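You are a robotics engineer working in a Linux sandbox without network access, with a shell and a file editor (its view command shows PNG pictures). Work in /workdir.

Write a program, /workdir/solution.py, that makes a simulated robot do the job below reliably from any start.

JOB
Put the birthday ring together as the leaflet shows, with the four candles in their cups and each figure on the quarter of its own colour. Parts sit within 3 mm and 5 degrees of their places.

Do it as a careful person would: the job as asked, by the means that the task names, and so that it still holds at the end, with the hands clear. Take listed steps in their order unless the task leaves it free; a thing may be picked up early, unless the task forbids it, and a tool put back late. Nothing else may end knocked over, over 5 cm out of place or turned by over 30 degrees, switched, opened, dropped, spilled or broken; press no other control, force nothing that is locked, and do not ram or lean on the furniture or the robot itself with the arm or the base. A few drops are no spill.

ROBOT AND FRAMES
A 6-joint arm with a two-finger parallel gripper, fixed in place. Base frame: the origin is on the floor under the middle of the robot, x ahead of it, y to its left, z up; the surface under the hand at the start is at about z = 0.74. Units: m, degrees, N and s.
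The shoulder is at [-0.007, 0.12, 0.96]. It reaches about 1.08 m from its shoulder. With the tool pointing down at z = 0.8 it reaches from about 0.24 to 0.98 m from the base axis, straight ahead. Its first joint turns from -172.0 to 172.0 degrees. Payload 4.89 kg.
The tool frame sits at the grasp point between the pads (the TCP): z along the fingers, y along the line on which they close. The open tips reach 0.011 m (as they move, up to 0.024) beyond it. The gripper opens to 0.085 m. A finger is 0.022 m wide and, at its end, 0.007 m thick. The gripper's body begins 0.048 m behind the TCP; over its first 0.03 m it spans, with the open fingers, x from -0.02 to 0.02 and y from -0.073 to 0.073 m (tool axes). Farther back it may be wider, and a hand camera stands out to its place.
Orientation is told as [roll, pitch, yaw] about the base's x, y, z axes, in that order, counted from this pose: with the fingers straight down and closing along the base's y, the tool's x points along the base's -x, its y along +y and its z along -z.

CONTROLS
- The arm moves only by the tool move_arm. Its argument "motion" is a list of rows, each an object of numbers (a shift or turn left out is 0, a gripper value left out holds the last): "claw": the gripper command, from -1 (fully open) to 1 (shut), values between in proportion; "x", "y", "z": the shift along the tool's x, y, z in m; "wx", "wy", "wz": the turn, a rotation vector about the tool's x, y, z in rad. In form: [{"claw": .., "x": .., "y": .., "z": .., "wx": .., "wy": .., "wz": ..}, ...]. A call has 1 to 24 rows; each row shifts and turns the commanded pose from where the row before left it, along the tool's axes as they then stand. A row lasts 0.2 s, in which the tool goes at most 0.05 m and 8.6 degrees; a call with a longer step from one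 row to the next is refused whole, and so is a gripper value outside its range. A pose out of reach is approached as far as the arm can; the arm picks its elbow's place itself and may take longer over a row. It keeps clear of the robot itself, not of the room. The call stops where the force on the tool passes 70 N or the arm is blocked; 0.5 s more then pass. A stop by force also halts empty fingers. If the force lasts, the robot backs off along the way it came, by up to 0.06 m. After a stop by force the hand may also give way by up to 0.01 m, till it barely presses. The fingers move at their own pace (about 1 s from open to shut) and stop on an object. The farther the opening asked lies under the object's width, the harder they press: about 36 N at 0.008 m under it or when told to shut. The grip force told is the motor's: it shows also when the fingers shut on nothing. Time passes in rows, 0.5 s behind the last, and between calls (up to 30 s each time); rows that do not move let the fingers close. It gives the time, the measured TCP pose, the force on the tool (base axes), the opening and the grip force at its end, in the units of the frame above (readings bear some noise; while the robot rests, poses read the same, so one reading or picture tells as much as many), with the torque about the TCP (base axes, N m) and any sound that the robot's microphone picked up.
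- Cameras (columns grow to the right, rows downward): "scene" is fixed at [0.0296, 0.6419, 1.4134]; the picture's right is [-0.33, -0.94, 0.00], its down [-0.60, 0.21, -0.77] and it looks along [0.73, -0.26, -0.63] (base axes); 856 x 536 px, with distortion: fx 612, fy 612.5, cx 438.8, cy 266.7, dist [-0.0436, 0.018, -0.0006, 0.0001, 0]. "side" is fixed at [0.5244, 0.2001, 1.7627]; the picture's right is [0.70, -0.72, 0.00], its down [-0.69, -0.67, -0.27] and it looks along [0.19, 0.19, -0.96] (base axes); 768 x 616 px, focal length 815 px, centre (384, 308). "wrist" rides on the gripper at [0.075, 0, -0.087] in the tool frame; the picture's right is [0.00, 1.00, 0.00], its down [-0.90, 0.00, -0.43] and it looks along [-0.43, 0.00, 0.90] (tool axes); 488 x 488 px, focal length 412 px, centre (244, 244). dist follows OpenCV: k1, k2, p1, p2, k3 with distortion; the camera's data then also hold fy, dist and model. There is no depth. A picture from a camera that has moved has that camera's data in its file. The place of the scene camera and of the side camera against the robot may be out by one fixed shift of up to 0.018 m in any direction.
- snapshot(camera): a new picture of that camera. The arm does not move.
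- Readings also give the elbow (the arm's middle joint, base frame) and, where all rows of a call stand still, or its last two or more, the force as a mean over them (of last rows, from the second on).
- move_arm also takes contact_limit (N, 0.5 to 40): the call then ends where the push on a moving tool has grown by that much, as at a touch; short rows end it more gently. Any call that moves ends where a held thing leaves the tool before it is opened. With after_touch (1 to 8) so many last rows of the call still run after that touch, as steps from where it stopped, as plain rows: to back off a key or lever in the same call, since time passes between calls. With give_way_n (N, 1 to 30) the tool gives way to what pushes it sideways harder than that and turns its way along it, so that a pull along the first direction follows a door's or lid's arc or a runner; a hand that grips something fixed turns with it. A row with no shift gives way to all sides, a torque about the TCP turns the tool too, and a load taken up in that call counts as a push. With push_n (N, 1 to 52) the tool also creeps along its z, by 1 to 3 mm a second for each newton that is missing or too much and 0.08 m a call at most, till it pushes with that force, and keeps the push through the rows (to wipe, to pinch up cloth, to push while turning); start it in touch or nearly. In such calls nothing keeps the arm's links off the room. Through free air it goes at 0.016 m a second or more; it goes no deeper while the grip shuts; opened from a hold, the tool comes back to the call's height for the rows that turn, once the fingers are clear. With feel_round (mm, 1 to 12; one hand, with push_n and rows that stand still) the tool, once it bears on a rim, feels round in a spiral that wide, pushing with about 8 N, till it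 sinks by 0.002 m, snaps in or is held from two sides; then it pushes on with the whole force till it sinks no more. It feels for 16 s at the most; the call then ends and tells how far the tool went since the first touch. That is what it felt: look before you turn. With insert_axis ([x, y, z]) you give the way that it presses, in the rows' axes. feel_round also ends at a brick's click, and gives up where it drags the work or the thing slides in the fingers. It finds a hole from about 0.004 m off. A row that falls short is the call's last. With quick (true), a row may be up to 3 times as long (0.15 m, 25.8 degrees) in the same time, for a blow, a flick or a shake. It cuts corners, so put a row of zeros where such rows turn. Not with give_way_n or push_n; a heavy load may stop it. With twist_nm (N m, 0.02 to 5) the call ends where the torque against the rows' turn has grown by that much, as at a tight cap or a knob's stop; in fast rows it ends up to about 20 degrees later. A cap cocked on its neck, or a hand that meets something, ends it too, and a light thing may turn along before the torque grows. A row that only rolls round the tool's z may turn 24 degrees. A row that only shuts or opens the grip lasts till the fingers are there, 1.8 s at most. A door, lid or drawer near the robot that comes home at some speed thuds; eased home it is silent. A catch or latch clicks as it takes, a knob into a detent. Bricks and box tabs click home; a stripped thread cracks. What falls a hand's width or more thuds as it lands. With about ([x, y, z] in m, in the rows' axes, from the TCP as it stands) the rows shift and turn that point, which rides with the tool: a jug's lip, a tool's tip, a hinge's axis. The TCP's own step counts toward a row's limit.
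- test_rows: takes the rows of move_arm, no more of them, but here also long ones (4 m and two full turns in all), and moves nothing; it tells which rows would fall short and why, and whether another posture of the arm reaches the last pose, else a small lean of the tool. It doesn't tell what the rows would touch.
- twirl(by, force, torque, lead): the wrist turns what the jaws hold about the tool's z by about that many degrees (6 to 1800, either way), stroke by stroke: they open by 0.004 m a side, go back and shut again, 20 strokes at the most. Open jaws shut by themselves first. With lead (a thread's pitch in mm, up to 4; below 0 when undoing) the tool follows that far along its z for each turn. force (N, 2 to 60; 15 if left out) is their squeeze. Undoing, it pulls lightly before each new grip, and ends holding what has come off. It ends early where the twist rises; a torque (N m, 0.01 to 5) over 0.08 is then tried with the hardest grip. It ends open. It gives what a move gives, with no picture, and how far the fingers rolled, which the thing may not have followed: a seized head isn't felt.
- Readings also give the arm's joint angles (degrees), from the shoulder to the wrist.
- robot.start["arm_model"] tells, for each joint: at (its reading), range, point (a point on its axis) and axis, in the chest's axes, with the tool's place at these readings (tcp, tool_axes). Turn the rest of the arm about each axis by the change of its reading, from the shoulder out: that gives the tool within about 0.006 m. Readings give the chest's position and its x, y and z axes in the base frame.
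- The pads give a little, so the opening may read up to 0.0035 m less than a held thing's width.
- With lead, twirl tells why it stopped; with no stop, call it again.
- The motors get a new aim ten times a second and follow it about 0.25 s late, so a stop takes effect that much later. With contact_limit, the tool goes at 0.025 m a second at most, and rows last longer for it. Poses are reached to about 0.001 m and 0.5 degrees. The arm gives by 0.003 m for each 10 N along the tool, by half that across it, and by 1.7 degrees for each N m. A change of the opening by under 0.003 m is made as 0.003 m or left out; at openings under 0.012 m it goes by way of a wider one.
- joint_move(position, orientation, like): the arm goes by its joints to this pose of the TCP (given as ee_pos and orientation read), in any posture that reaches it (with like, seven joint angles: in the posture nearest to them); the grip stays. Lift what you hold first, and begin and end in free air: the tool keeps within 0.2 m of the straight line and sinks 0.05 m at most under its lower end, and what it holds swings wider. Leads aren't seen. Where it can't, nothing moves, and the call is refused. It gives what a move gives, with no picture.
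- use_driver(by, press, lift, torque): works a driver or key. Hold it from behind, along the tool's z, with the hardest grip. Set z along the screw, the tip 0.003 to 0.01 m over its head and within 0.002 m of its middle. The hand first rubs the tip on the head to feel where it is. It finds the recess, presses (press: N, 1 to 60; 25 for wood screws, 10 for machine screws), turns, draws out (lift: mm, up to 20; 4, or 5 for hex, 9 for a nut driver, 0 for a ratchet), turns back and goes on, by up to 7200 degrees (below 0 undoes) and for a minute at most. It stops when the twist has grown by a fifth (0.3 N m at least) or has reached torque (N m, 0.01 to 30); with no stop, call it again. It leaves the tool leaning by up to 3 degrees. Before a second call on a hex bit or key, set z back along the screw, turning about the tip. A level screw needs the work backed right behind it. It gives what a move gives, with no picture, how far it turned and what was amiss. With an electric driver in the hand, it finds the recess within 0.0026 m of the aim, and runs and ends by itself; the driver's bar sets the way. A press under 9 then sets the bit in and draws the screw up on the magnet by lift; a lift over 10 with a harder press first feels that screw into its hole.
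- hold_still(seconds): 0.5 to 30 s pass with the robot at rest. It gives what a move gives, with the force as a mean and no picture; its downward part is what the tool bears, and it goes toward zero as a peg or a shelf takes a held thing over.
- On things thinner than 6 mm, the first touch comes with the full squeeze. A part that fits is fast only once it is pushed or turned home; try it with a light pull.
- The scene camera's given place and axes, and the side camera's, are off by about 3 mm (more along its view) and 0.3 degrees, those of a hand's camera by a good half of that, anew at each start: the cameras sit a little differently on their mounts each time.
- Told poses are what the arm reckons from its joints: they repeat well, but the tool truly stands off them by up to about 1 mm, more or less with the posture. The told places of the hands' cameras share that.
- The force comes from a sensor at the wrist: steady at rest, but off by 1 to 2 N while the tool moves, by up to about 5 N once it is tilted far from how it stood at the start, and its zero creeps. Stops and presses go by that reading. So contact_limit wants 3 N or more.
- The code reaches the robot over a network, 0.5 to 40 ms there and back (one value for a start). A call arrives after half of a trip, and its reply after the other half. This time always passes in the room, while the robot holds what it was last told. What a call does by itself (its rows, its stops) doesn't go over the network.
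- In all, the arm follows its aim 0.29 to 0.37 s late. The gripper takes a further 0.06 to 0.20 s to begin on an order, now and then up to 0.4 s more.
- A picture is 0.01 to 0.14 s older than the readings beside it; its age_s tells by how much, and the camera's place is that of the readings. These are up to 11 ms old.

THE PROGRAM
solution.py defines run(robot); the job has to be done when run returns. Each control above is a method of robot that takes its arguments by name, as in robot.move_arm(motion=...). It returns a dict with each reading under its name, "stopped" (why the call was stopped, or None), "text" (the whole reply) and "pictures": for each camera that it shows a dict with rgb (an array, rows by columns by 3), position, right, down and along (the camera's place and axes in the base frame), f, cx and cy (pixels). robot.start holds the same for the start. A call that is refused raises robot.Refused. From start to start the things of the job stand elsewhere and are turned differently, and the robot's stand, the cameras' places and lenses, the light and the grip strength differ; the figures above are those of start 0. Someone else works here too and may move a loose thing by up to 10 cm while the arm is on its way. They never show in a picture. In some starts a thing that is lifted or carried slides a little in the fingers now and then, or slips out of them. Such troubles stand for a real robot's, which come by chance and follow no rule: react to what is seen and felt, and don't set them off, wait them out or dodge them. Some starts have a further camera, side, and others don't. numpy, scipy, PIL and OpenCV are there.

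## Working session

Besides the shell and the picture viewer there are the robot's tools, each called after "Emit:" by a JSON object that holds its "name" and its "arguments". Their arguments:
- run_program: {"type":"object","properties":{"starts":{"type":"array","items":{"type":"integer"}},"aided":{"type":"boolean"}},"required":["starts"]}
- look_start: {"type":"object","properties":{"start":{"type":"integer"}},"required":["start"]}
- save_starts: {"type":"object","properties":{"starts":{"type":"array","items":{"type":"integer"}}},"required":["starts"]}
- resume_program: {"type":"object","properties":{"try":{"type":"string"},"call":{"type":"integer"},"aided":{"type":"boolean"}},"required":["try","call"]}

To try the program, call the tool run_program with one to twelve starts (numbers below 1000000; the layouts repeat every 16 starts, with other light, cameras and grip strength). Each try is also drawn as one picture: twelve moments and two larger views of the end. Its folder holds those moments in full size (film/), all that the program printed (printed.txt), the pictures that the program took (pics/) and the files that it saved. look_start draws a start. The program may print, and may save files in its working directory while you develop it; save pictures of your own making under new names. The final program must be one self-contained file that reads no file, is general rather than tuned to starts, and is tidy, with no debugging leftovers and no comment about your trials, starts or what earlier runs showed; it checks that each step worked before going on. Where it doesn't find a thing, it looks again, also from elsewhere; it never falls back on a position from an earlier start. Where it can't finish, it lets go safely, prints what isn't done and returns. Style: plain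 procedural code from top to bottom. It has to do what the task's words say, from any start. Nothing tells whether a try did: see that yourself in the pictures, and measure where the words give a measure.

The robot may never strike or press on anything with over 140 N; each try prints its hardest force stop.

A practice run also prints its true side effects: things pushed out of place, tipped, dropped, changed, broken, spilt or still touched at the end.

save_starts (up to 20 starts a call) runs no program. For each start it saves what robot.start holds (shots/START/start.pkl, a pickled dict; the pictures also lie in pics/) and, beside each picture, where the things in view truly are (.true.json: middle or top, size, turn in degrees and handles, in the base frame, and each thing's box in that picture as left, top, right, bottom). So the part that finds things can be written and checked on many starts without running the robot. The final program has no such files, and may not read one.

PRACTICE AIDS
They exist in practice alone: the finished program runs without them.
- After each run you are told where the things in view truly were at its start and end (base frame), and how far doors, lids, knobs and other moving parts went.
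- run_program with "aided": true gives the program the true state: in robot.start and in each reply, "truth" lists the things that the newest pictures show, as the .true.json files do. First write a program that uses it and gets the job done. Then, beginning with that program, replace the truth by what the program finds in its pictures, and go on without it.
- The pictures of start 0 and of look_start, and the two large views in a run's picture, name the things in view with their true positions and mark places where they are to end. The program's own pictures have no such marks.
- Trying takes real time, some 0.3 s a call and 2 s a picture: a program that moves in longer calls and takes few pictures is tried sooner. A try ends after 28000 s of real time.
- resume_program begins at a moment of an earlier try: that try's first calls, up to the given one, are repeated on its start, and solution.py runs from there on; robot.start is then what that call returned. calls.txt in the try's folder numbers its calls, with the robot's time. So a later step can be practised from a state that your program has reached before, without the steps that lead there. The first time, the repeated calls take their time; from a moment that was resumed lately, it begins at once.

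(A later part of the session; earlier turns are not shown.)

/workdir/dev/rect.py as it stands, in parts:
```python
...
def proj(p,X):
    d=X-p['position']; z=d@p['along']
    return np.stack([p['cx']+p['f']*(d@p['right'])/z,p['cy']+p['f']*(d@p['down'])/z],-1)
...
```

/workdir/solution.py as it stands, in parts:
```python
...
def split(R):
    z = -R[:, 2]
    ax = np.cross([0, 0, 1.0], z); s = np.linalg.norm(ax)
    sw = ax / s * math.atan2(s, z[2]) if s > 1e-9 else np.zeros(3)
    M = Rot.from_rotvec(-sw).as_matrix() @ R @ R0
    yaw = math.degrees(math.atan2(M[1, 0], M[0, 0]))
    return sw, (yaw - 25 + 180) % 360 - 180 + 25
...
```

View /workdir/v/a.png

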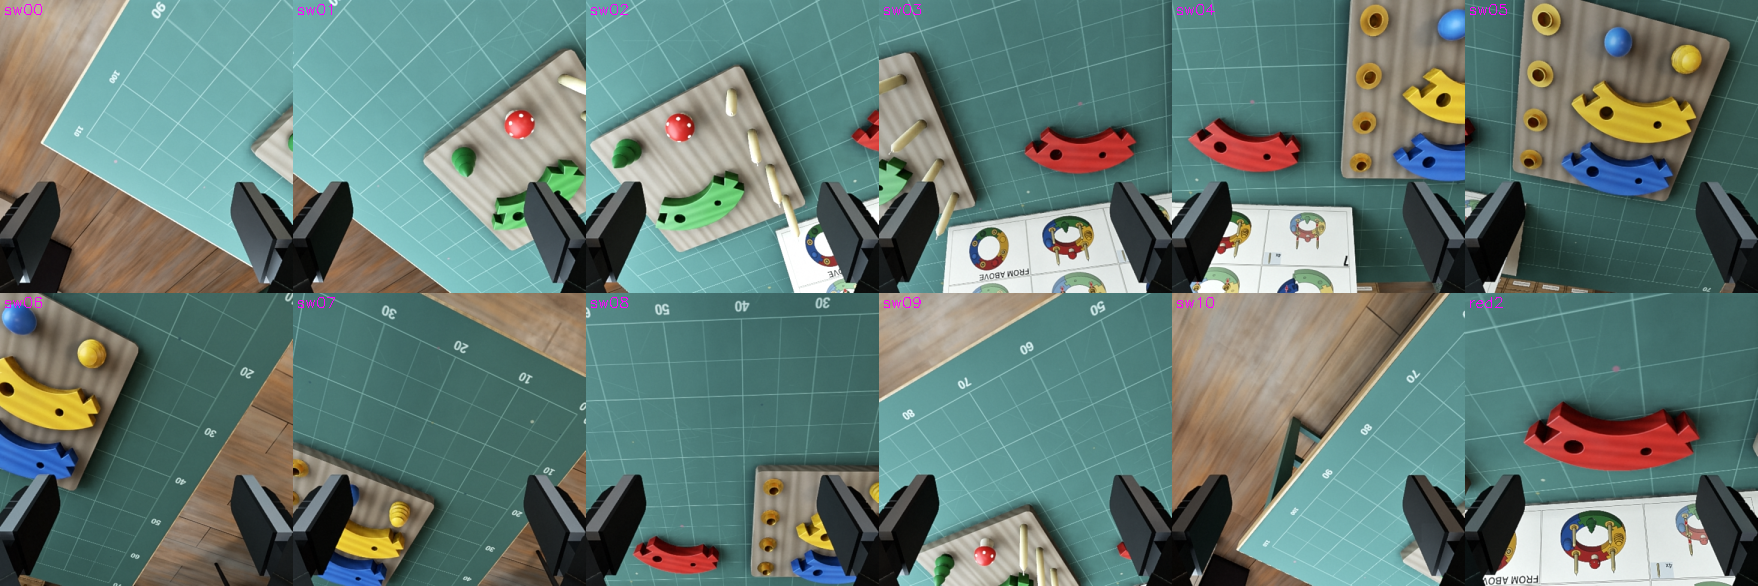

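```bash
cd /workdir
mkdir -p src && cat > src/a_head.py <<'EOF'
"""Puts the birthday ring together: four quarters, four cups, four figures, four candles.

Every part is found and measured with the hand camera by fitting its known outline to the
edges in the pictures. A part is measured again in the fingers before it is set in, it is
set in by feel, and its seat is checked in a new picture afterwards.
"""
import math

import cv2
import numpy as np
from scipy import ndimage
from scipy.spatial.transform import Rotation

MM = 0.001
UP = np.array([0.0, 0.0, 1.0])

# The hand: tool axes with the fingers straight down, and the hand camera in the tool frame.
TOOL_DOWN = np.diag([-1.0, 1.0, -1.0])
CAMERA_AT = np.array([0.0745, 0.0, -0.087])
CAMERA_ALONG = np.array([-0.43, 0.0, 0.903])
FULL_OPENING = 0.085

# A quarter, in its own frame: origin in the middle of the ring, at the underside.
RING_INNER, RING_MIDDLE, RING_OUTER, RING_HEIGHT = 0.065, 0.090, 0.115, 0.022
CUP_HOLE_ANGLE, FIGURE_HOLE_ANGLE = 67.5, 112.5
CUP_HOLE_RADIUS, FIGURE_HOLE_RADIUS = 0.0092, 0.0056
TAIL = (6.5, 10.0, 12.0, 0.3)
SOCKET = (8.1, 11.7, 13.0, 0.3)
BOARD_HEIGHT = 0.019
RING_ORDER = ("red", "yellow", "green", "blue")

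# Turned parts: (radius, height) in mm from foot to top; height 0 is where the part is seated.
FIGURE_PEG = [(0, -14), (4.5, -14), (5.1, -13), (5.1, 0)]
PROFILES = {
    "cup": [(0, -14), (7.8, -14), (8.5, -13), (8.5, 0), (16.5, 0), (16.5, 1.5), (8.5, 1.5), (8.5, 12), (0, 12)],
    "egg": FIGURE_PEG + [(11, 0), (11, 2), (14.5, 8), (16, 17), (15, 26), (11, 34), (6, 39.5), (0, 41)],
    "beehive": FIGURE_PEG + [(16, 0), (16, 4), (14.5, 6), (16.5, 10), (14, 13), (15.5, 17), (12, 20),
                             (13.5, 24), (9.5, 27), (10, 32), (4, 36), (0, 37)],
    "spruce": FIGURE_PEG + [(11.5, 0), (11.5, 5), (18, 10), (10, 24), (14.5, 27), (6, 40), (10, 43), (0, 60)],
    "toadstool": FIGURE_PEG + [(12, 0), (8.5, 26), (19, 26), (17.5, 33), (12, 39), (5, 41.7), (0, 42)],
    "candle": [(0, -15), (5.8, -15), (6.4, -14), (6.4, 70), (3, 78), (0.6, 79), (0.5, 85), (0, 85)],
}
COLOUR_OF = {"cup": "yellow", "egg": "blue", "beehive": "yellow", "spruce": "green", "toadstool": "red",
             "candle": "cream"}
FIGURE_OF = {"red": "toadstool", "yellow": "beehive", "green": "spruce", "blue": "egg"}


# ---------------------------------------------------------------- small geometry

def unit(v):
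    return v / np.maximum(np.linalg.norm(v, axis=-1, keepdims=True), 1e-12)


def turn(vector):
    """Rotation matrix of a rotation vector in radians."""
    return cv2.Rodrigues(np.asarray(vector, float))[0]


def turn_vector(matrix):
    return Rotation.from_matrix(matrix).as_rotvec()


def about_z(degrees):
    return turn(UP * math.radians(degrees))


def heading(degrees):
    return np.array([math.cos(math.radians(degrees)), math.sin(math.radians(degrees)), 0.0])


def bearing(v):
    return math.degrees(math.atan2(v[1], v[0]))


def wrapped(degrees):
    return (degrees + 180.0) % 360.0 - 180.0


def swing(a, b):
    """The shortest rotation that takes direction a to direction b."""
    axis = np.cross(a, b)
    size = np.linalg.norm(axis)
    if size < 1e-9:
        return np.eye(3) if a @ b > 0 else turn(math.pi * unit(np.cross(a, [0.8, 0.6, 0.1])))
    return turn(axis / size * math.atan2(size, a @ b))


def tilt_of(matrix):
    return math.degrees(math.acos(np.clip(matrix[2, 2], -1, 1)))


def level_distance(a, b):
    return math.hypot(a[0] - b[0], a[1] - b[1])


def ramp(x, zero, one):
    return np.clip((x - zero) / (one - zero), 0.0, 1.0)


def box_corners(xs, ys, zs):
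    return np.array([(x, y, z) for x in xs for y in ys for z in zs])


def tip_reach(opening):
    """How far the finger tips stand beyond the TCP at this opening."""
    return math.sqrt(0.057 ** 2 - (min(opening, FULL_OPENING) / 2 - 0.005) ** 2) - 0.0325

EOF
cat > src/b_shapes.py <<'EOF'

# ---------------------------------------------------------------- shapes of the parts

def quarter_outline():
    """Corners of a quarter, counter-clockwise: outer arc, tail, inner arc, socket."""
    def joint(angle, sizes, outward):
        neck, end, length, gap = (s * MM for s in sizes)
        radial, onward = heading(angle), heading(angle + 90)
        face = gap if outward > 0 else -gap
        points = [(-neck, face), (-end, length), (end, length), (neck, face)][::outward]
        return [radial * (RING_MIDDLE + r) + onward * t for r, t in points]

    def arc(radius):
        first, last = 45 + math.degrees(SOCKET[3] * MM / radius), 135 - math.degrees(TAIL[3] * MM / radius)
        return [radius * heading(a) for a in np.linspace(first, last, 31)]

    return np.array(arc(RING_OUTER) + joint(135, TAIL, -1) + arc(RING_INNER)[::-1] + joint(45, SOCKET, 1))


def quarter_shape():
    corners = quarter_outline()
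    points, tangents = [], []
    for a, b in zip(corners, np.roll(corners, -1, axis=0)):
        length = np.linalg.norm(b - a)
        margin = 1.2 * MM / length if length > 0.007 else 0.0
        count = max(1, round(length / (1.6 * MM)))
        for share in margin + (1 - 2 * margin) * (np.arange(count) + 0.5) / count:
            points.append(a + share * (b - a))
            tangents.append(unit(b - a))
    rims, rim_tangents = [], []
    for angle, radius in ((CUP_HOLE_ANGLE, CUP_HOLE_RADIUS), (FIGURE_HOLE_ANGLE, FIGURE_HOLE_RADIUS)):
        for a in np.linspace(0, 360, round(radius * 4000), endpoint=False):
            rims.append(RING_MIDDLE * heading(angle) + radius * heading(a) + RING_HEIGHT * UP)
            rim_tangents.append(heading(a - 90))
    inside = np.array([r * heading(a) for r in (0.069, 0.079, 0.090, 0.101, 0.111) for a in np.linspace(47, 133, 21)])
    holes = RING_MIDDLE * np.array([heading(CUP_HOLE_ANGLE), heading(FIGURE_HOLE_ANGLE), heading(49)])
    inside = inside[np.linalg.norm(inside[:, None] - holes, axis=2).min(axis=1) > 0.0125]
    skin = np.vstack([np.array(points)[::2] + z * UP for z in (0, RING_HEIGHT / 2, RING_HEIGHT)]
                     + [inside + RING_HEIGHT * UP])
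    return dict(corners=corners, points=np.array(points), tangents=np.array(tangents), rims=np.array(rims),
                rim_tangents=np.array(rim_tangents), inside=inside + RING_HEIGHT * UP, skin=skin,
                middle=RING_MIDDLE * heading(90) + RING_HEIGHT / 2 * UP)


def turned_shape(kind):
    profile = np.array(PROFILES[kind], float) * MM
    steps = np.diff(profile, axis=0)
    normals = unit(np.stack([steps[:, 1], -steps[:, 0]], axis=1))
    circles, lines, skin = [], [], []
    for i in range(1, len(profile) - 1):
        radius, height = profile[i]
        if normals[i - 1, 0] * normals[i, 1] > normals[i - 1, 1] * normals[i, 0]:
            for a in np.linspace(0, 2 * math.pi, max(4, round(radius * 6000)), endpoint=False):
                circles.append((radius, height, a, *normals[i - 1], *normals[i]))
    for start, step, normal in zip(profile, steps, normals):
        count = max(1, round(np.linalg.norm(step) / (1.05 * MM)))
        for k in range(count):
            radius, height = start + step * (k + 0.5) / count
            lines.append((radius, height, *normal))
            if k % 4 == 0:
                skin += [radius * heading(a) + height * UP for a in range(0, 360, 30)]
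    hoops = np.array([[r * heading(a) + z * UP for a in range(0, 360, 12)] for r, z in profile])
    return dict(profile=profile, circles=np.array(circles), lines=np.array(lines), hoops=hoops,
                skin=np.array(skin), middle=UP * (profile[0, 1] + profile[-1, 1]) / 2)


SHAPES = {kind: turned_shape(kind) for kind in PROFILES}
SHAPES["quarter"] = quarter_shape()


def new_part(kind, colour, p, R):
    """A part at place p with axes R."""
    return dict(kind=kind, colour=colour, p=np.array(p, float), R=np.array(R, float))


def name_of(part):
    return part["colour"] + " quarter" if part["kind"] == "quarter" else part["kind"]


def to_base(part, points):
    return points @ part["R"].T + part["p"]


def middle_of(part):
    return to_base(part, SHAPES[part["kind"]]["middle"])


def quarter_contour(eye):
    """Edges of a quarter as seen from eye: points, tangents and whether each borders on the background."""
    shape = SHAPES["quarter"]
    points, tangents = shape["points"], shape["tangents"]
    facing = np.sum(np.cross(tangents, UP) * unit(eye - points), axis=1)
    top, foot = facing < 0.0, facing > 0.03
    return (np.vstack([points[top] + RING_HEIGHT * UP, points[foot], shape["rims"]]),
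            np.vstack([tangents[top], tangents[foot], shape["rim_tangents"]]),
            np.repeat(["outline", "foot", "hole"], [top.sum(), foot.sum(), len(shape["rims"])]))


def turned_contour(kind, eye):
    """The same for a turned part: arcs of its circles, and the lines where its sides turn away."""
    radius, height, angle, ra, za, rb, zb = SHAPES[kind]["circles"].T
    radial = np.stack([np.cos(angle), np.sin(angle), 0 * angle], axis=1)
    out, rise = radial @ eye - radius, eye[2] - height
    below, above = ra * out + za * rise > 0, rb * out + zb * rise > 0
    edge = below != above
    points = [(radial * radius[:, None] + height[:, None] * UP)[edge]]
    tangents = [(np.cross(UP, radial) * np.where(above, 1, -1)[:, None])[edge]]
    radius, height, nr, nz = SHAPES[kind]["lines"].T
    cosine = (nr * radius + nz * (height - eye[2])) / (nr * math.hypot(eye[0], eye[1]) + 1e-12)
    side = np.abs(cosine) < 0.98
    for sign in (1, -1):
        angle = math.atan2(eye[1], eye[0]) + sign * np.arccos(cosine[side])
        radial = np.stack([np.cos(angle), np.sin(angle), 0 * angle], axis=1)
        points.append(radial * radius[side, None] + height[side, None] * UP)
        tangents.append(sign * (nr[side, None] * UP - nz[side, None] * radial))
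    points, tangents = np.vstack(points), np.vstack(tangents)
    sorts = np.full(len(points), "outline")
    if kind == "toadstool":
        sorts[points[:, 2] < 0.0255] = "pale"
    if kind != "candle" and kind != "cup":
        sorts[points[:, 2] < -0.0001] = "peg"
    return points, tangents, sorts

EOF
cat > src/c_vision.py <<'EOF'

# ---------------------------------------------------------------- pictures

# What is known about the room and the robot; filled in as the job goes on.
world = {}


def make_view(picture, opening):
    """A picture of the hand camera, with the camera's told place and the opening of the fingers."""
    axes = Rotation.from_matrix(np.array([picture["right"], picture["down"], picture["along"]], float)).as_matrix()
    return dict(rgb=np.asarray(picture["rgb"]), told_at=np.array(picture["position"], float), told_axes=axes,
                f=float(picture["f"]), centre=np.array([picture["cx"], picture["cy"]], float) - 0.5,
                opening=opening, maps={})


def camera_of(view):
    """The camera's place and axes, corrected for how it sits on its mount."""
    mount = world["mount"]
    return view["told_at"] + mount[:3] @ view["told_axes"], turn(-mount[3:]) @ view["told_axes"]


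def tool_of(view):
    """The tool's pose when the picture was taken."""
    along = unit(CAMERA_ALONG)
    R = view["told_axes"].T @ np.array([[0.0, 1.0, 0.0], np.cross(along, [0.0, 1.0, 0.0]), along])
    return view["told_at"] - R @ CAMERA_AT, R


def project(view, points):
    eye, axes = camera_of(view)
    local = (points - eye) @ axes.T
    return view["centre"] + view["f"] * local[..., :2] / np.maximum(local[..., 2:], 0.005)


def sample(image, pixels, outside=0.0):
    """Values of an image at pixel positions of any shape."""
    flat = np.clip(pixels, -1e4, 1e4).reshape(-1, pixels.shape[-2], 2).astype(np.float32)
    values = cv2.remap(image, flat, None, cv2.INTER_LINEAR, borderMode=cv2.BORDER_CONSTANT, borderValue=outside)
    return values.reshape(pixels.shape[:-1] + image.shape[2:])


def balanced(view):
    if "rgb" not in view["maps"]:
        view["maps"]["rgb"] = cv2.GaussianBlur(view["rgb"].astype(np.float32), (0, 0), 0.6) * world["gains"]
    return view["maps"]["rgb"]


def colour_map(view, colour):
    """For each pixel, how much it looks like this colour, from 0 to 1."""
    maps = view["maps"]
    if "hsv" not in maps:
        maps["hsv"] = cv2.split(cv2.cvtColor(balanced(view) / 255, cv2.COLOR_RGB2HSV))
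    if colour not in maps:
        hue, sat, value = maps["hsv"]
        middle, spread, pale, strong, dark, bright = COLOURS[colour]
        likeness = ramp(np.abs(wrapped(hue - middle)), spread + 8, spread) * ramp(sat, pale, strong)
        if colour == "cream":
            likeness *= ramp(sat, 0.55, 0.45)
        if colour == "white":
            likeness = ramp(sat, 0.22, 0.14)
        maps[colour] = (likeness * ramp(value, dark, bright)).astype(np.float32)
    return maps[colour]


# Hue and its spread, then the ramps of saturation and of brightness.
COLOURS = {"red": (358, 10, 0.22, 0.36, 0.06, 0.12), "yellow": (46, 12, 0.36, 0.5, 0.08, 0.16),
           "green": (130, 20, 0.18, 0.3, 0.04, 0.09), "blue": (217, 14, 0.3, 0.45, 0.06, 0.12),
           "cream": (55, 10, 0.08, 0.15, 0.25, 0.4), "mat": (176, 14, 0.12, 0.22, 0.08, 0.16),
           "white": (0, 180, 0.0, 1.0, 0.5, 0.65)}


def fill_hull(mask, pixels):
    hull = cv2.convexHull(np.clip(pixels * 8, -3e4, 3e4).astype(np.int32))
    cv2.fillConvexPoly(mask, hull, 1, shift=3)


def finger_mask(view):
    """The pixels that the gripper covers."""
    if "fingers" not in view["maps"]:
        p, R = tool_of(view)
        half, tip = view["opening"] / 2, tip_reach(view["opening"])
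        mask = np.zeros(view["rgb"].shape[:2], np.uint8)
        for side in (1, -1):
            pad = box_corners((-0.0115, 0.0115), (side * half, side * (half + 0.008)), (tip + 0.001, tip - 0.04))
            back = box_corners((-0.009, 0.009), (side * half, side * (half + 0.017)), (tip - 0.02,))
            link = box_corners((-0.014, 0.019), (side * half, side * (half + 0.032)), (tip - 0.041,))
            knuckle = box_corners((-0.02, 0.02), (side * 0.004, side * 0.075), (-0.05,))
            fill_hull(mask, project(view, np.vstack([pad, back]) @ R.T + p))
            fill_hull(mask, project(view, np.vstack([back, link]) @ R.T + p))
            fill_hull(mask, project(view, np.vstack([link, knuckle]) @ R.T + p))
        view["maps"]["fingers"] = cv2.dilate(mask, np.ones((5, 5), np.uint8))
    return view["maps"]["fingers"]


def part_mask(view, part, lowest=-1.0):
    """The pixels that a part covers; of a turned part, only what is above the height lowest on it."""
    mask = np.zeros(view["rgb"].shape[:2], np.uint8)
    shape = SHAPES[part["kind"]]
    if part["kind"] == "quarter":
        for z in np.linspace(0, RING_HEIGHT, 8):
            pixels = project(view, to_base(part, shape["corners"] + z * UP))
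            cv2.fillPoly(mask, [np.clip(pixels * 8, -3e4, 3e4).astype(np.int32)], 1, shift=3)
    else:
        hoops = shape["hoops"].copy()
        hoops[..., 2] = np.maximum(hoops[..., 2], lowest)
        pixels = project(view, to_base(part, hoops))
        for i in range(len(pixels) - 1):
            fill_hull(mask, pixels[i:i + 2].reshape(-1, 2))
    return mask


def sunk_below(part):
    """Up to which height on it a turned part is hidden in its hole."""
    return 0.0 if part.get("sunk") else -1.0


def visible_contour(view, part, others):
    """The edges of a part that this view should show: points, pixels, outward normals and sorts."""
    eye = camera_of(view)[0]
    local_eye = (eye - part["p"]) @ part["R"]
    if part["kind"] == "quarter":
        points, tangents, sorts = quarter_contour(local_eye)
        keep = np.ones(len(points), bool)
    else:
        points, tangents, sorts = turned_contour(part["kind"], local_eye)
        keep = points[:, 2] >= sunk_below(part) - 1e-6
    base = to_base(part, points)
    pixels = project(view, base)
    along = unit(project(view, to_base(part, points + 1e-4 * tangents)) - pixels)
    normals = np.stack([-along[:, 1], along[:, 0]], axis=1)
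    keep &= np.all((pixels > 6) & (pixels < np.array(view["rgb"].shape[1::-1]) - 7), axis=1)
    if not keep.any():
        return base[keep], pixels[keep], normals[keep], sorts[keep]
    own = part_mask(view, part, sunk_below(part))
    keep &= (sample(own, pixels + 2.2 * normals) == 0) | (sorts == "hole")
    keep &= sample(finger_mask(view), pixels) == 0
    for other in others:
        reach = 0.11 if other["kind"] == "quarter" else 0.06
        offset = middle_of(other) - eye
        if np.linalg.norm(np.cross(unit(base - eye), offset), axis=1).min() > reach:
            continue
        covered = sample(cv2.dilate(part_mask(view, other, sunk_below(other)), np.ones((5, 5), np.uint8)), pixels) > 0
        if other["kind"] == "quarter":
            keep &= ~(covered & ((base - other["p"]) @ other["R"][:, 2] < RING_HEIGHT - 0.003))
        else:
            skin = to_base(other, SHAPES[other["kind"]]["skin"][::5])
            nearest = np.argmax(unit(base - eye) @ unit(skin - eye).T, axis=1)
            keep &= ~(covered & (np.linalg.norm(skin[nearest] - eye, axis=1) < np.linalg.norm(base - eye, axis=1) + 0.012))
    return base[keep], pixels[keep], normals[keep], sorts[keep]


def find_edges(view, colour, pixels, normals, sorts, span):
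    """Along each normal, the offset in pixels of the likeliest edge of the part, and the trust in it."""
    steps = np.arange(-span - 4, span + 4.1, 0.5)
    lines = pixels[:, None] + steps[None, :, None] * normals[:, None]
    sideways = normals[:, None, ::-1] * [1, -1]
    rgb = sum(sample(balanced(view), lines + k * sideways) for k in (-1, 0, 1)) / 3
    like = sample(colour_map(view, colour), lines)
    pale = (sorts == "pale") | (sorts == "peg")
    if pale.any():
        red, green = rgb[pale, :, 0], rgb[pale, :, 1]
        like[pale] = ramp(red / (green + 1), 0.85, 0.95) * ramp(red, 50, 80)
    slope = np.linalg.norm(rgb[:, 9:-7] - rgb[:, 7:-9], axis=2)
    before = np.linalg.norm(rgb[:, 8:-8] - rgb[:, 6:-10], axis=2)
    after = np.linalg.norm(rgb[:, 10:-6] - rgb[:, 8:-8], axis=2)
    within = (like[:, 2:-14] + like[:, 4:-12]) / 2
    beyond = (like[:, 12:-4] + like[:, 14:-2]) / 2
    light = rgb.sum(axis=2)
    darker = ramp(light[:, 13:-3] / (light[:, 3:-13] + 1), 0.85, 0.55)
    fitting = np.where((sorts == "hole")[:, None], within * darker, within * (1 - 0.75 * beyond))
    score = fitting * slope / (slope + 12) * ((slope >= before) & (slope > after))
    best = np.argmax(score * np.exp(-0.6 * (steps[8:-8] / span) ** 2), axis=1)
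    at = (np.arange(len(best)), best)
    shift = 0.25 * (before[at] - after[at]) / np.minimum(before[at] - 2 * slope[at] + after[at], -1e-6)
    trust = ramp(score[at], 0.06, 0.45) * np.where(sorts == "foot", 0.4, 1.0)
    return steps[8:-8][best] + np.clip(shift, -0.25, 0.25), trust


def edge_rows(view, part, others, span):
    """One equation for each edge point: how its pixel moves with the point, the miss, and the trust."""
    points, pixels, normals, sorts = visible_contour(view, part, others)
    if len(points) == 0:
        return points, points, np.zeros(0), np.zeros(0)
    miss, trust = find_edges(view, part["colour"], pixels, normals, sorts, span)
    eye, axes = camera_of(view)
    depth = (points - eye) @ axes[2]
    slant = np.sum(normals * (pixels - view["centre"]), axis=1)
    return points, (view["f"] * normals @ axes[:2] - slant[:, None] * axes[2]) / depth[:, None], miss, trust


def fit_part(part, views, freedom, others=(), spans=(8, 5, 3, 2), frame=None, mount_freedom=None):
    """Moves the part till its outline lies on the edges in the views; returns the share that does.

    freedom is how far it may shift (mm) and turn (degrees) along and about the axes of frame.
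    With mount_freedom, the camera's seat on its mount is found at the same time.
    """
    frame = np.eye(3) if frame is None else frame
    limits = np.concatenate([freedom, mount_freedom if mount_freedom is not None else np.zeros(6)])
    stiffness = np.diag(1 / (np.maximum(limits, 1e-3) * np.tile([MM] * 3 + [math.radians(1)] * 3, 2)) ** 2)
    total = np.concatenate([np.zeros(6), world["mount"] if mount_freedom is not None else np.zeros(6)])
    share = 0.0
    for span in spans:
        pivot, rows, misses, trusts = middle_of(part), [], [], []
        for view in views:
            points, pull, miss, trust = edge_rows(view, part, others, span)
            eye, axes = camera_of(view)
            rows.append(np.hstack([pull @ frame, np.cross(points - pivot, pull) @ frame,
                                   -pull @ axes.T, -np.cross(points - eye, pull) @ axes.T]))
            misses.append(miss)
            trusts.append(trust)
        rows, miss, trust = np.vstack(rows), np.concatenate(misses), np.concatenate(trusts)
        part["seen"] = len(miss)
        if len(miss) < 12:
            return 0.0
        step = np.zeros(12)
        for scale in (0.6 * span, 0.35 * span, 0.25 * span, 0.2 * span):
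            weight = 0.3 * trust / (1 + ((miss - rows @ step) / scale) ** 2) ** 2
            normal = rows.T * weight @ rows + stiffness
            step = np.linalg.solve(normal, rows.T * weight @ miss - stiffness @ total)
        total += step
        spin = turn(frame @ step[3:6])
        part["p"] = pivot + spin @ (part["p"] - pivot) + frame @ step[:3]
        part["R"] = spin @ part["R"]
        if mount_freedom is not None:
            world["mount"] = total[6:].copy()
        share = float(np.mean((np.abs(miss - rows @ step) < 1.2) & (trust > 0.1)))
    return share

EOF
cat > dev/lab.py <<'EOF'
import sys,pickle,glob,json,time,os
src=''.join(open(f).read() for f in sorted(glob.glob('/workdir/src/*.py')))
exec(compile(src,'all_src','exec'))
open('/workdir/dev/all_src','w').write(src)
np.set_printoptions(precision=4,suppress=True,linewidth=160)
world.update(mount=np.zeros(6),gains=np.ones(3,np.float32),table=0.74)
def load(f,opening=0.085):
    return make_view(pickle.load(open(f,'rb'))['pictures']['wrist'],opening)
def true_quarter(t,colour):
    R=about_z(t['yaw']); c=np.array(t['centre'])
    return new_part('quarter',colour,c-R@np.array([0,0.0805,0.011]),R)
def draw(view,parts,scale=2,crop=None,span=3,fingers=False):
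    im=cv2.resize(np.ascontiguousarray(view['rgb'][:,:,::-1]),None,fx=scale,fy=scale,interpolation=cv2.INTER_CUBIC)
    if fingers:
        cs,_=cv2.findContours(cv2.resize(finger_mask(view),None,fx=scale,fy=scale),cv2.RETR_LIST,cv2.CHAIN_APPROX_NONE); cv2.drawContours(im,cs,-1,(255,255,0),1)
    for part in parts:
        pts,px,n,s=visible_contour(view,part,[o for o in parts if o is not part])
        if not len(px): continue
        m,t=find_edges(view,part['colour'],px,n,s,span)
        for a,b,c in zip(px,m,t):
            cv2.circle(im,tuple(int(v) for v in ((a+0.5)*scale-0.5)*8),8 if scale>1.2 else 4,(255,255,255) if abs(b)<1.2 and c>0.1 else (255,0,255),-1,shift=3)
    if crop is not None:
        c=(project(view,middle_of(parts[0]))*scale).astype(int); h=int(crop*scale)
        im=cv2.copyMakeBorder(im,h,h,h,h,0); c=np.clip(c,0,488*scale-1).astype(int); im=im[c[1]:c[1]+2*h,c[0]:c[0]+2*h]
    return im
def grid(ims,cols,out='/workdir/v/a.png'):
    ims=list(ims)
    while len(ims)%cols: ims.append(ims[0]*0)
    cv2.imwrite(out,np.vstack([np.hstack(ims[j:j+cols]) for j in range(0,len(ims),cols)]))
EOF
cat > dev/t1.py <<'EOF'
exec(open('/workdir/dev/lab.py').read())
for d in sorted(glob.glob('runs/007_*')):
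    T=pickle.load(open(d+'/truth.pkl','rb'))
    red=true_quarter([t for t in T if t['name']=='ring quarter' and t['centre'][2]<0.76][0],'red')
    p0=middle_of(red)
    vs=[load(f) for f in sorted(glob.glob(d+'/red*.pkl'))]
    world['mount']=np.zeros(6)
    t=time.time()
    sh=fit_part(red,vs,[10,10,5,0,0,5],spans=(10,8,5,3,2,2),mount_freedom=[2,2,2,.2,.2,.2])
    print(d,round(sh,3),red['seen'],(middle_of(red)-p0)*1000,world['mount'][:3]*1000,np.degrees(world['mount'][3:]),round(time.time()-t,2))
    for v in vs:
        q=dict(red); s=fit_part(q,[v],[10,10,0,0,0,5],spans=(3,2,2)); print('    ',round(s,2),(middle_of(q)-middle_of(red))[:2]*1000,round(bearing(q['R'][:,0])-bearing(red['R'][:,0]),2),end='')
    print()
grid([draw(v,[red],1.5,fingers=True) for v in vs[1:3]],2)
EOF
python3 dev/t1.py
```

```text
runs/007_start0 0.907 1556 [0.6669 0.4799 1.1679] [ 2.0822  1.2189 -1.2004] [-0.035   0.0432 -0.0114] 0.11
     0.96 [ 0.0532 -0.1702] 0.05     0.92 [-0.1716  0.0959] -0.1     0.77 [0.0223 0.0793] 0.04     0.91 [-0.0694  0.0787] 0.08     0.96 [ 0.1015 -0.049 ] -0.01
runs/007_start11 0.924 1549 [ 1.1258 -1.37   -0.9119] [ 1.347   1.2611 -0.1696] [-0.0088  0.0728 -0.0433] 0.09
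     0.95 [-0.0462 -0.2968] 0.03     0.96 [0.07   0.0579] -0.17     0.78 [ 0.0338 -0.0343] -0.16     0.91 [-0.0177 -0.1063] 0.1     0.98 [0.0674 0.0556] 0.0
runs/007_start12 0.91 1503 [ 0.8207 -0.6005 -1.1991] [-0.7886 -0.2264 -3.8604] [-0.0151 -0.1301 -0.0458] 0.09
     0.96 [ 0.1313 -0.0147] 0.09     0.9 [-0.2194 -0.081 ] -0.2     0.77 [-0.0549  0.2021] 0.03     0.93 [ 0.0924 -0.0838] 0.08     0.98 [-0.1036  0.0035] 0.03
runs/007_start13 0.891 1557 [-0.3215 -0.1489 -1.5021] [ 0.2357  0.514  -0.0609] [-0.015  -0.0484 -0.0596] 0.09
     0.95 [-0.0477 -0.1106] -0.03     0.91 [ 0.0888 -0.1351] -0.1     0.69 [-0.1123  0.2816] -0.15     0.93 [-0.0383 -0.0016] 0.1     0.98 [0.1243 0.046 ] -0.05
runs/007_start2 0.926 1546 [ 1.0263 -0.188  -0.2038] [-1.4142  0.062   1.4725] [-0.077 -0.054  0.015] 0.1
     0.95 [ 0.0618 -0.032 ] 0.06     0.88 [-0.1156 -0.0176] -0.15     0.78 [ 0.1268 -0.4903] -0.22     0.94 [-0.095   0.2274] 0.18     0.97 [-0.0434 -0.022 ] -0.07
runs/007_start9 0.905 1546 [-0.0117 -0.1437 -2.8648] [-0.1139  0.5879 -1.1505] [-0.0137 -0.0797 -0.0352] 0.09
     0.96 [-0.0431  0.1035] -0.0     0.89 [-0.116   0.0175] -0.25     0.72 [0.0361 0.0003] -0.15     0.93 [0.0619 0.0001] -0.02     0.96 [-0.0238 -0.199 ] 0.0
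```

View /workdir/v/a.png

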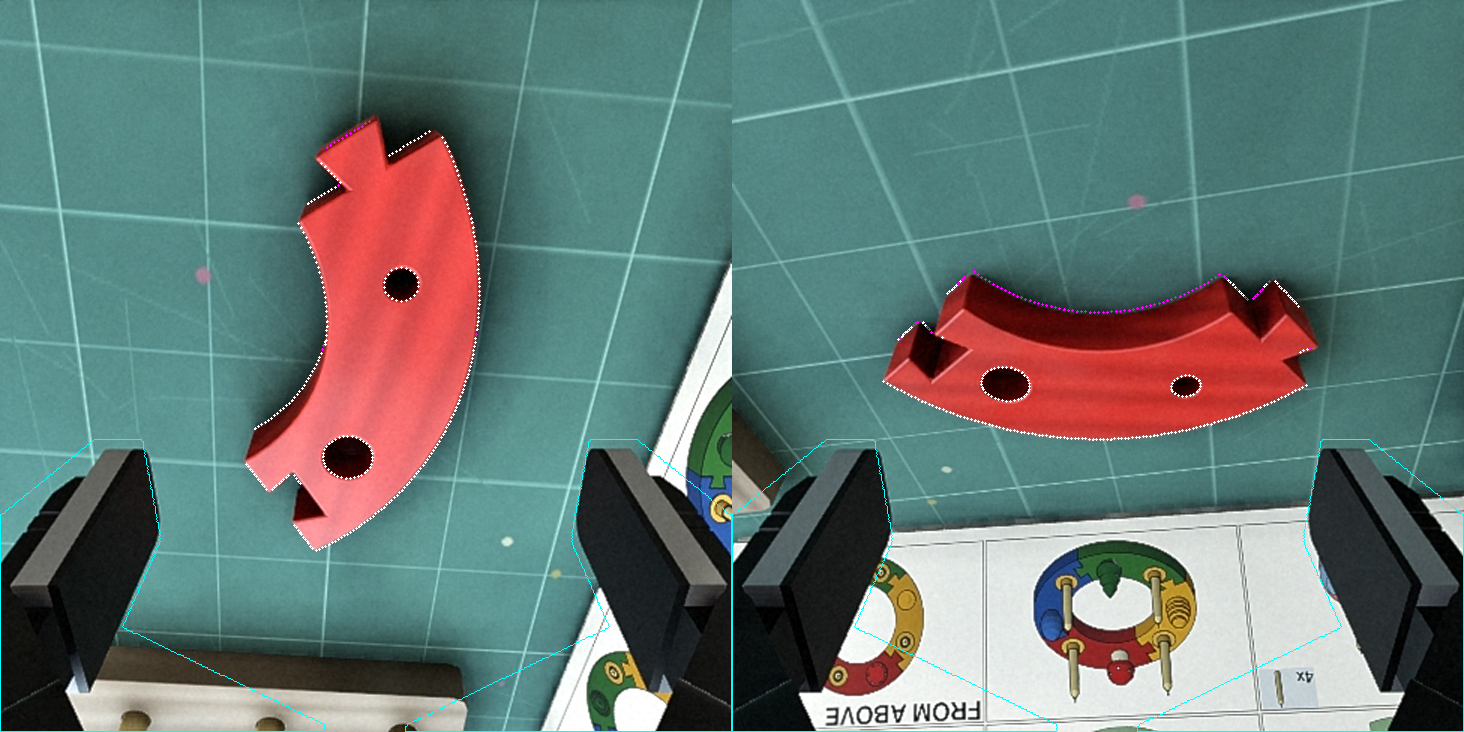

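```bash
cd /workdir && cat > dev/shapefit.py <<'EOF'
from scipy.spatial import cKDTree
def shape_fit(theta,setter,cases,prior,iters=6,span=3,eps=0.15,free=None,nofoot=True):
    """cases: list of (part, views, mount, freedom, others)"""
    theta=np.array(theta,float); t0=theta.copy()
    for it in range(iters):
        setter(theta); obs=[]
        for part,views,mount,freedom,others in cases:
            world['mount']=mount
            fit_part(part,views,freedom,others,spans=(5,3,2) if it==0 else (2,2))
            for v in views:
                pts,px,n,s=visible_contour(v,part,others)
                if len(px)<5: continue
                m,t=find_edges(v,part['colour'],px,n,s,span if it>1 else 5)
                k=(t>0.1)&((s!='foot')|(not nofoot))
                obs.append((part,v,mount,others,(px+m[:,None]*n)[k],t[k],n[k]))
        def res(th):
            setter(th); out=[]
            for part,v,mount,others,q,t,n0 in obs:
                world['mount']=mount
                pts,px,n,s=visible_contour(v,part,others)
                i=cKDTree(np.hstack([px,2*n])).query(np.hstack([q,2*n0]))[1]
                out.append(np.sum((q-px[i])*n[i],1))
            return np.concatenate(out)
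        r=res(theta); w=np.concatenate([o[5] for o in obs])/(1+(r/(1.5 if it<2 else 0.7))**2)**2
        J=np.stack([np.clip((res(theta+eps*e)-res(theta-eps*e))/(2*eps),-6,6) for e in np.eye(len(theta))],1)
        P=np.diag(1/np.array(prior,float)**2)
        theta=theta-np.linalg.solve(J.T*w@J+P,J.T*w@r+P@(theta-t0))
    setter(theta)
    print('rms',np.sqrt(np.sum(w*r*r)/w.sum()).round(3),'n',len(r),'inl',np.mean(abs(r)<1).round(2))
    return theta
EOF
cat > dev/t2.py <<'EOF'
exec(open('/workdir/dev/lab.py').read()); exec(open('/workdir/dev/shapefit.py').read())
cases=[]
for d in sorted(glob.glob('runs/007_*'))+['runs/006_start4']:
    if '006' in d: red=true_quarter(dict(yaw=-76,centre=[0.7,0.46,0.751]),'red')
    else: red=true_quarter([t for t in pickle.load(open(d+'/truth.pkl','rb')) if t['name']=='ring quarter' and t['centre'][2]<0.76][0],'red')
    vs=[load(f) for f in sorted(glob.glob(d+'/red*.pkl'))]
    world['mount']=np.zeros(6)
    fit_part(red,vs,[10,10,.1,0,0,5],spans=(10,8,5,3,2,2),mount_freedom=[2,2,2,.2,.2,.2])
    cases.append((red,vs,world['mount'].copy(),[3,3,1,0,0,2],[]))
pickle.dump(world['mount'],open('dev/mount4.pkl','wb')); print(world['mount'],red['p'])
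def setter(t):
    g=globals()
    g['RING_INNER'],g['RING_OUTER'],g['CUP_HOLE_RADIUS'],g['FIGURE_HOLE_RADIUS']=t[:4]*MM
    g['CUP_HOLE_ANGLE'],g['FIGURE_HOLE_ANGLE']=t[4:6]; g['TAIL']=tuple(t[6:10]); g['SOCKET']=tuple(t[10:14])
    SHAPES['quarter']=quarter_shape()
print(shape_fit([65,115,9.2,5.6,67.5,112.5,*TAIL,*SOCKET],setter,cases,[1]*14,iters=4))
EOF
python3 dev/t2.py
cat > dev/t3.py <<'EOF'
exec(open('/workdir/dev/lab.py').read()); exec(open('/workdir/dev/shapefit.py').read())
mount=pickle.load(open('dev/mount4.pkl','rb')); world['mount']=mount
d='runs/006_start4/'
ims=[]
P={'egg':[0.397,0.504],'beehive':[0.336,0.563],'cup':[0.457,0.439],'spruce':[0.847,0.062],'candle':[0.725,0.178],'toadstool':None}
for kind,c in P.items():
    if c: part=new_part(kind,COLOUR_OF[kind],c+[0.759],np.eye(3)); part['sunk']=True; fr=[3,3,0.3,0,0,0]
    else:
        ax=heading(40)*np.sin(np.radians(74))+UP*np.cos(np.radians(74))
        part=new_part(kind,'red',np.array([0.659,0.006,0.755])-0.014*ax,swing(UP,ax)); fr=[3,3,3,3,3,3]
    vs=[load(d+f'{kind}{j}.pkl') for j in range(3)]
    print(kind,fit_part(part,vs,fr),part['p'],tilt_of(part['R']))
    prof=np.array(PROFILES[kind],float)
    idx=[(i,j) for i in range(len(prof)) for j in (0,1) if (prof[i,j]>0)and (prof[i,1]>=0 or kind in('toadstool','candle'))]
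    def setter(t):
        q=prof.copy()
        for (i,j),v in zip(idx,t): q[i,j]=v
        PROFILES[kind]=q.tolist(); SHAPES[kind]=turned_shape(kind)
    shape_fit([prof[a] for a in idx],setter,[(part,vs,mount,fr,[])],[0.6]*len(idx),iters=6)
    print([(round(a,1),round(b,1)) for a,b in PROFILES[kind]],fit_part(part,vs,fr,spans=(2,)))
    ims+=[cv2.resize(draw(v,[part],3 if kind!='candle' else 1.5,crop=70 if kind!='candle' else 140),(300,300),interpolation=cv2.INTER_AREA) for v in vs]
grid(ims,6)
EOF
python3 dev/t3.py
```

```text
[-0.0008 -0.     -0.0013 -0.0025 -0.0008 -0.0004] [0.6226 0.442  0.74  ]
rms 0.25 n 8203 inl 0.99
[ 65.0991 114.9593   9.1792   5.4353  67.3567 112.4972   6.8381  10.8022  12.9694   0.2324   7.8673  11.6155  13.3686   0.2091]
egg 0.7966903073286052 [0.3976 0.5048 0.7591] 0.0
rms 0.286 n 407 inl 0.87
[(0.0, -14.0), (4.5, -14.0), (5.1, -13.0), (5.1, 0.0), (11.3, 0.0), (10.7, 2.1), (14.2, 8.2), (16.1, 17.0), (15.1, 26.1), (11.4, 33.9), (6.2, 40.5), (0.0, 41.0)] 0.8755980861244019
beehive 0.5230496453900709 [0.3371 0.5647 0.7593] 8.537736462515939e-07
rms 0.275 n 493 inl 0.9
[(0.0, -14.0), (4.5, -14.0), (5.1, -13.0), (5.1, 0.0), (15.8, 0.0), (16.3, 4.1), (14.5, 6.0), (16.7, 9.6), (14.0, 13.0), (15.6, 17.4), (12.0, 20.0), (13.7, 24.3), (9.6, 27.0), (10.0, 32.0), (4.4, 36.5), (0.0, 37.0)] 0.7888086642599278
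cup 0.5075987841945289 [0.4576 0.4405 0.7591] 0.0
rms 0.27 n 262 inl 0.87
[(0.0, -14.0), (7.8, -14.0), (8.5, -13.0), (8.5, 0.0), (15.7, 0.0), (16.5, 1.6), (8.5, 1.5), (8.4, 11.6), (0.0, 12.0)] 0.7203647416413373
spruce 0.767578125 [0.8484 0.0632 0.759 ] 0.0
rms 0.308 n 514 inl 0.82
[(0.0, -14.0), (4.5, -14.0), (5.1, -13.0), (5.1, 0.0), (12.0, 0.0), (11.5, 5.0), (18.1, 10.0), (10.7, 24.3), (14.6, 27.3), (7.0, 40.6), (10.1, 42.9), (0.0, 60.9)] 0.8519230769230769
candle 0.5568862275449101 [0.7265 0.179  0.759 ] 8.537736462515939e-07
rms 0.259 n 307 inl 0.88
[(0.0, -15.0), (5.8, -15.0), (6.6, -14.0), (6.2, 70.1), (3.3, 78.2), (0.6, 79.0), (0.4, 84.9), (0.0, 85.0)] 0.5656565656565656
toadstool 0.662771285475793 [ 0.6506 -0.0032  0.7511] 75.23924173925288
rms 0.315 n 573 inl 0.82
[(0.0, -14.0), (4.0, -14.0), (5.0, -13.0), (5.1, 0.0), (12.3, 0.0), (8.4, 26.0), (18.9, 24.7), (17.8, 31.8), (12.3, 39.0), (5.3, 42.5), (0.0, 42.0)] 0.797077922077922
```

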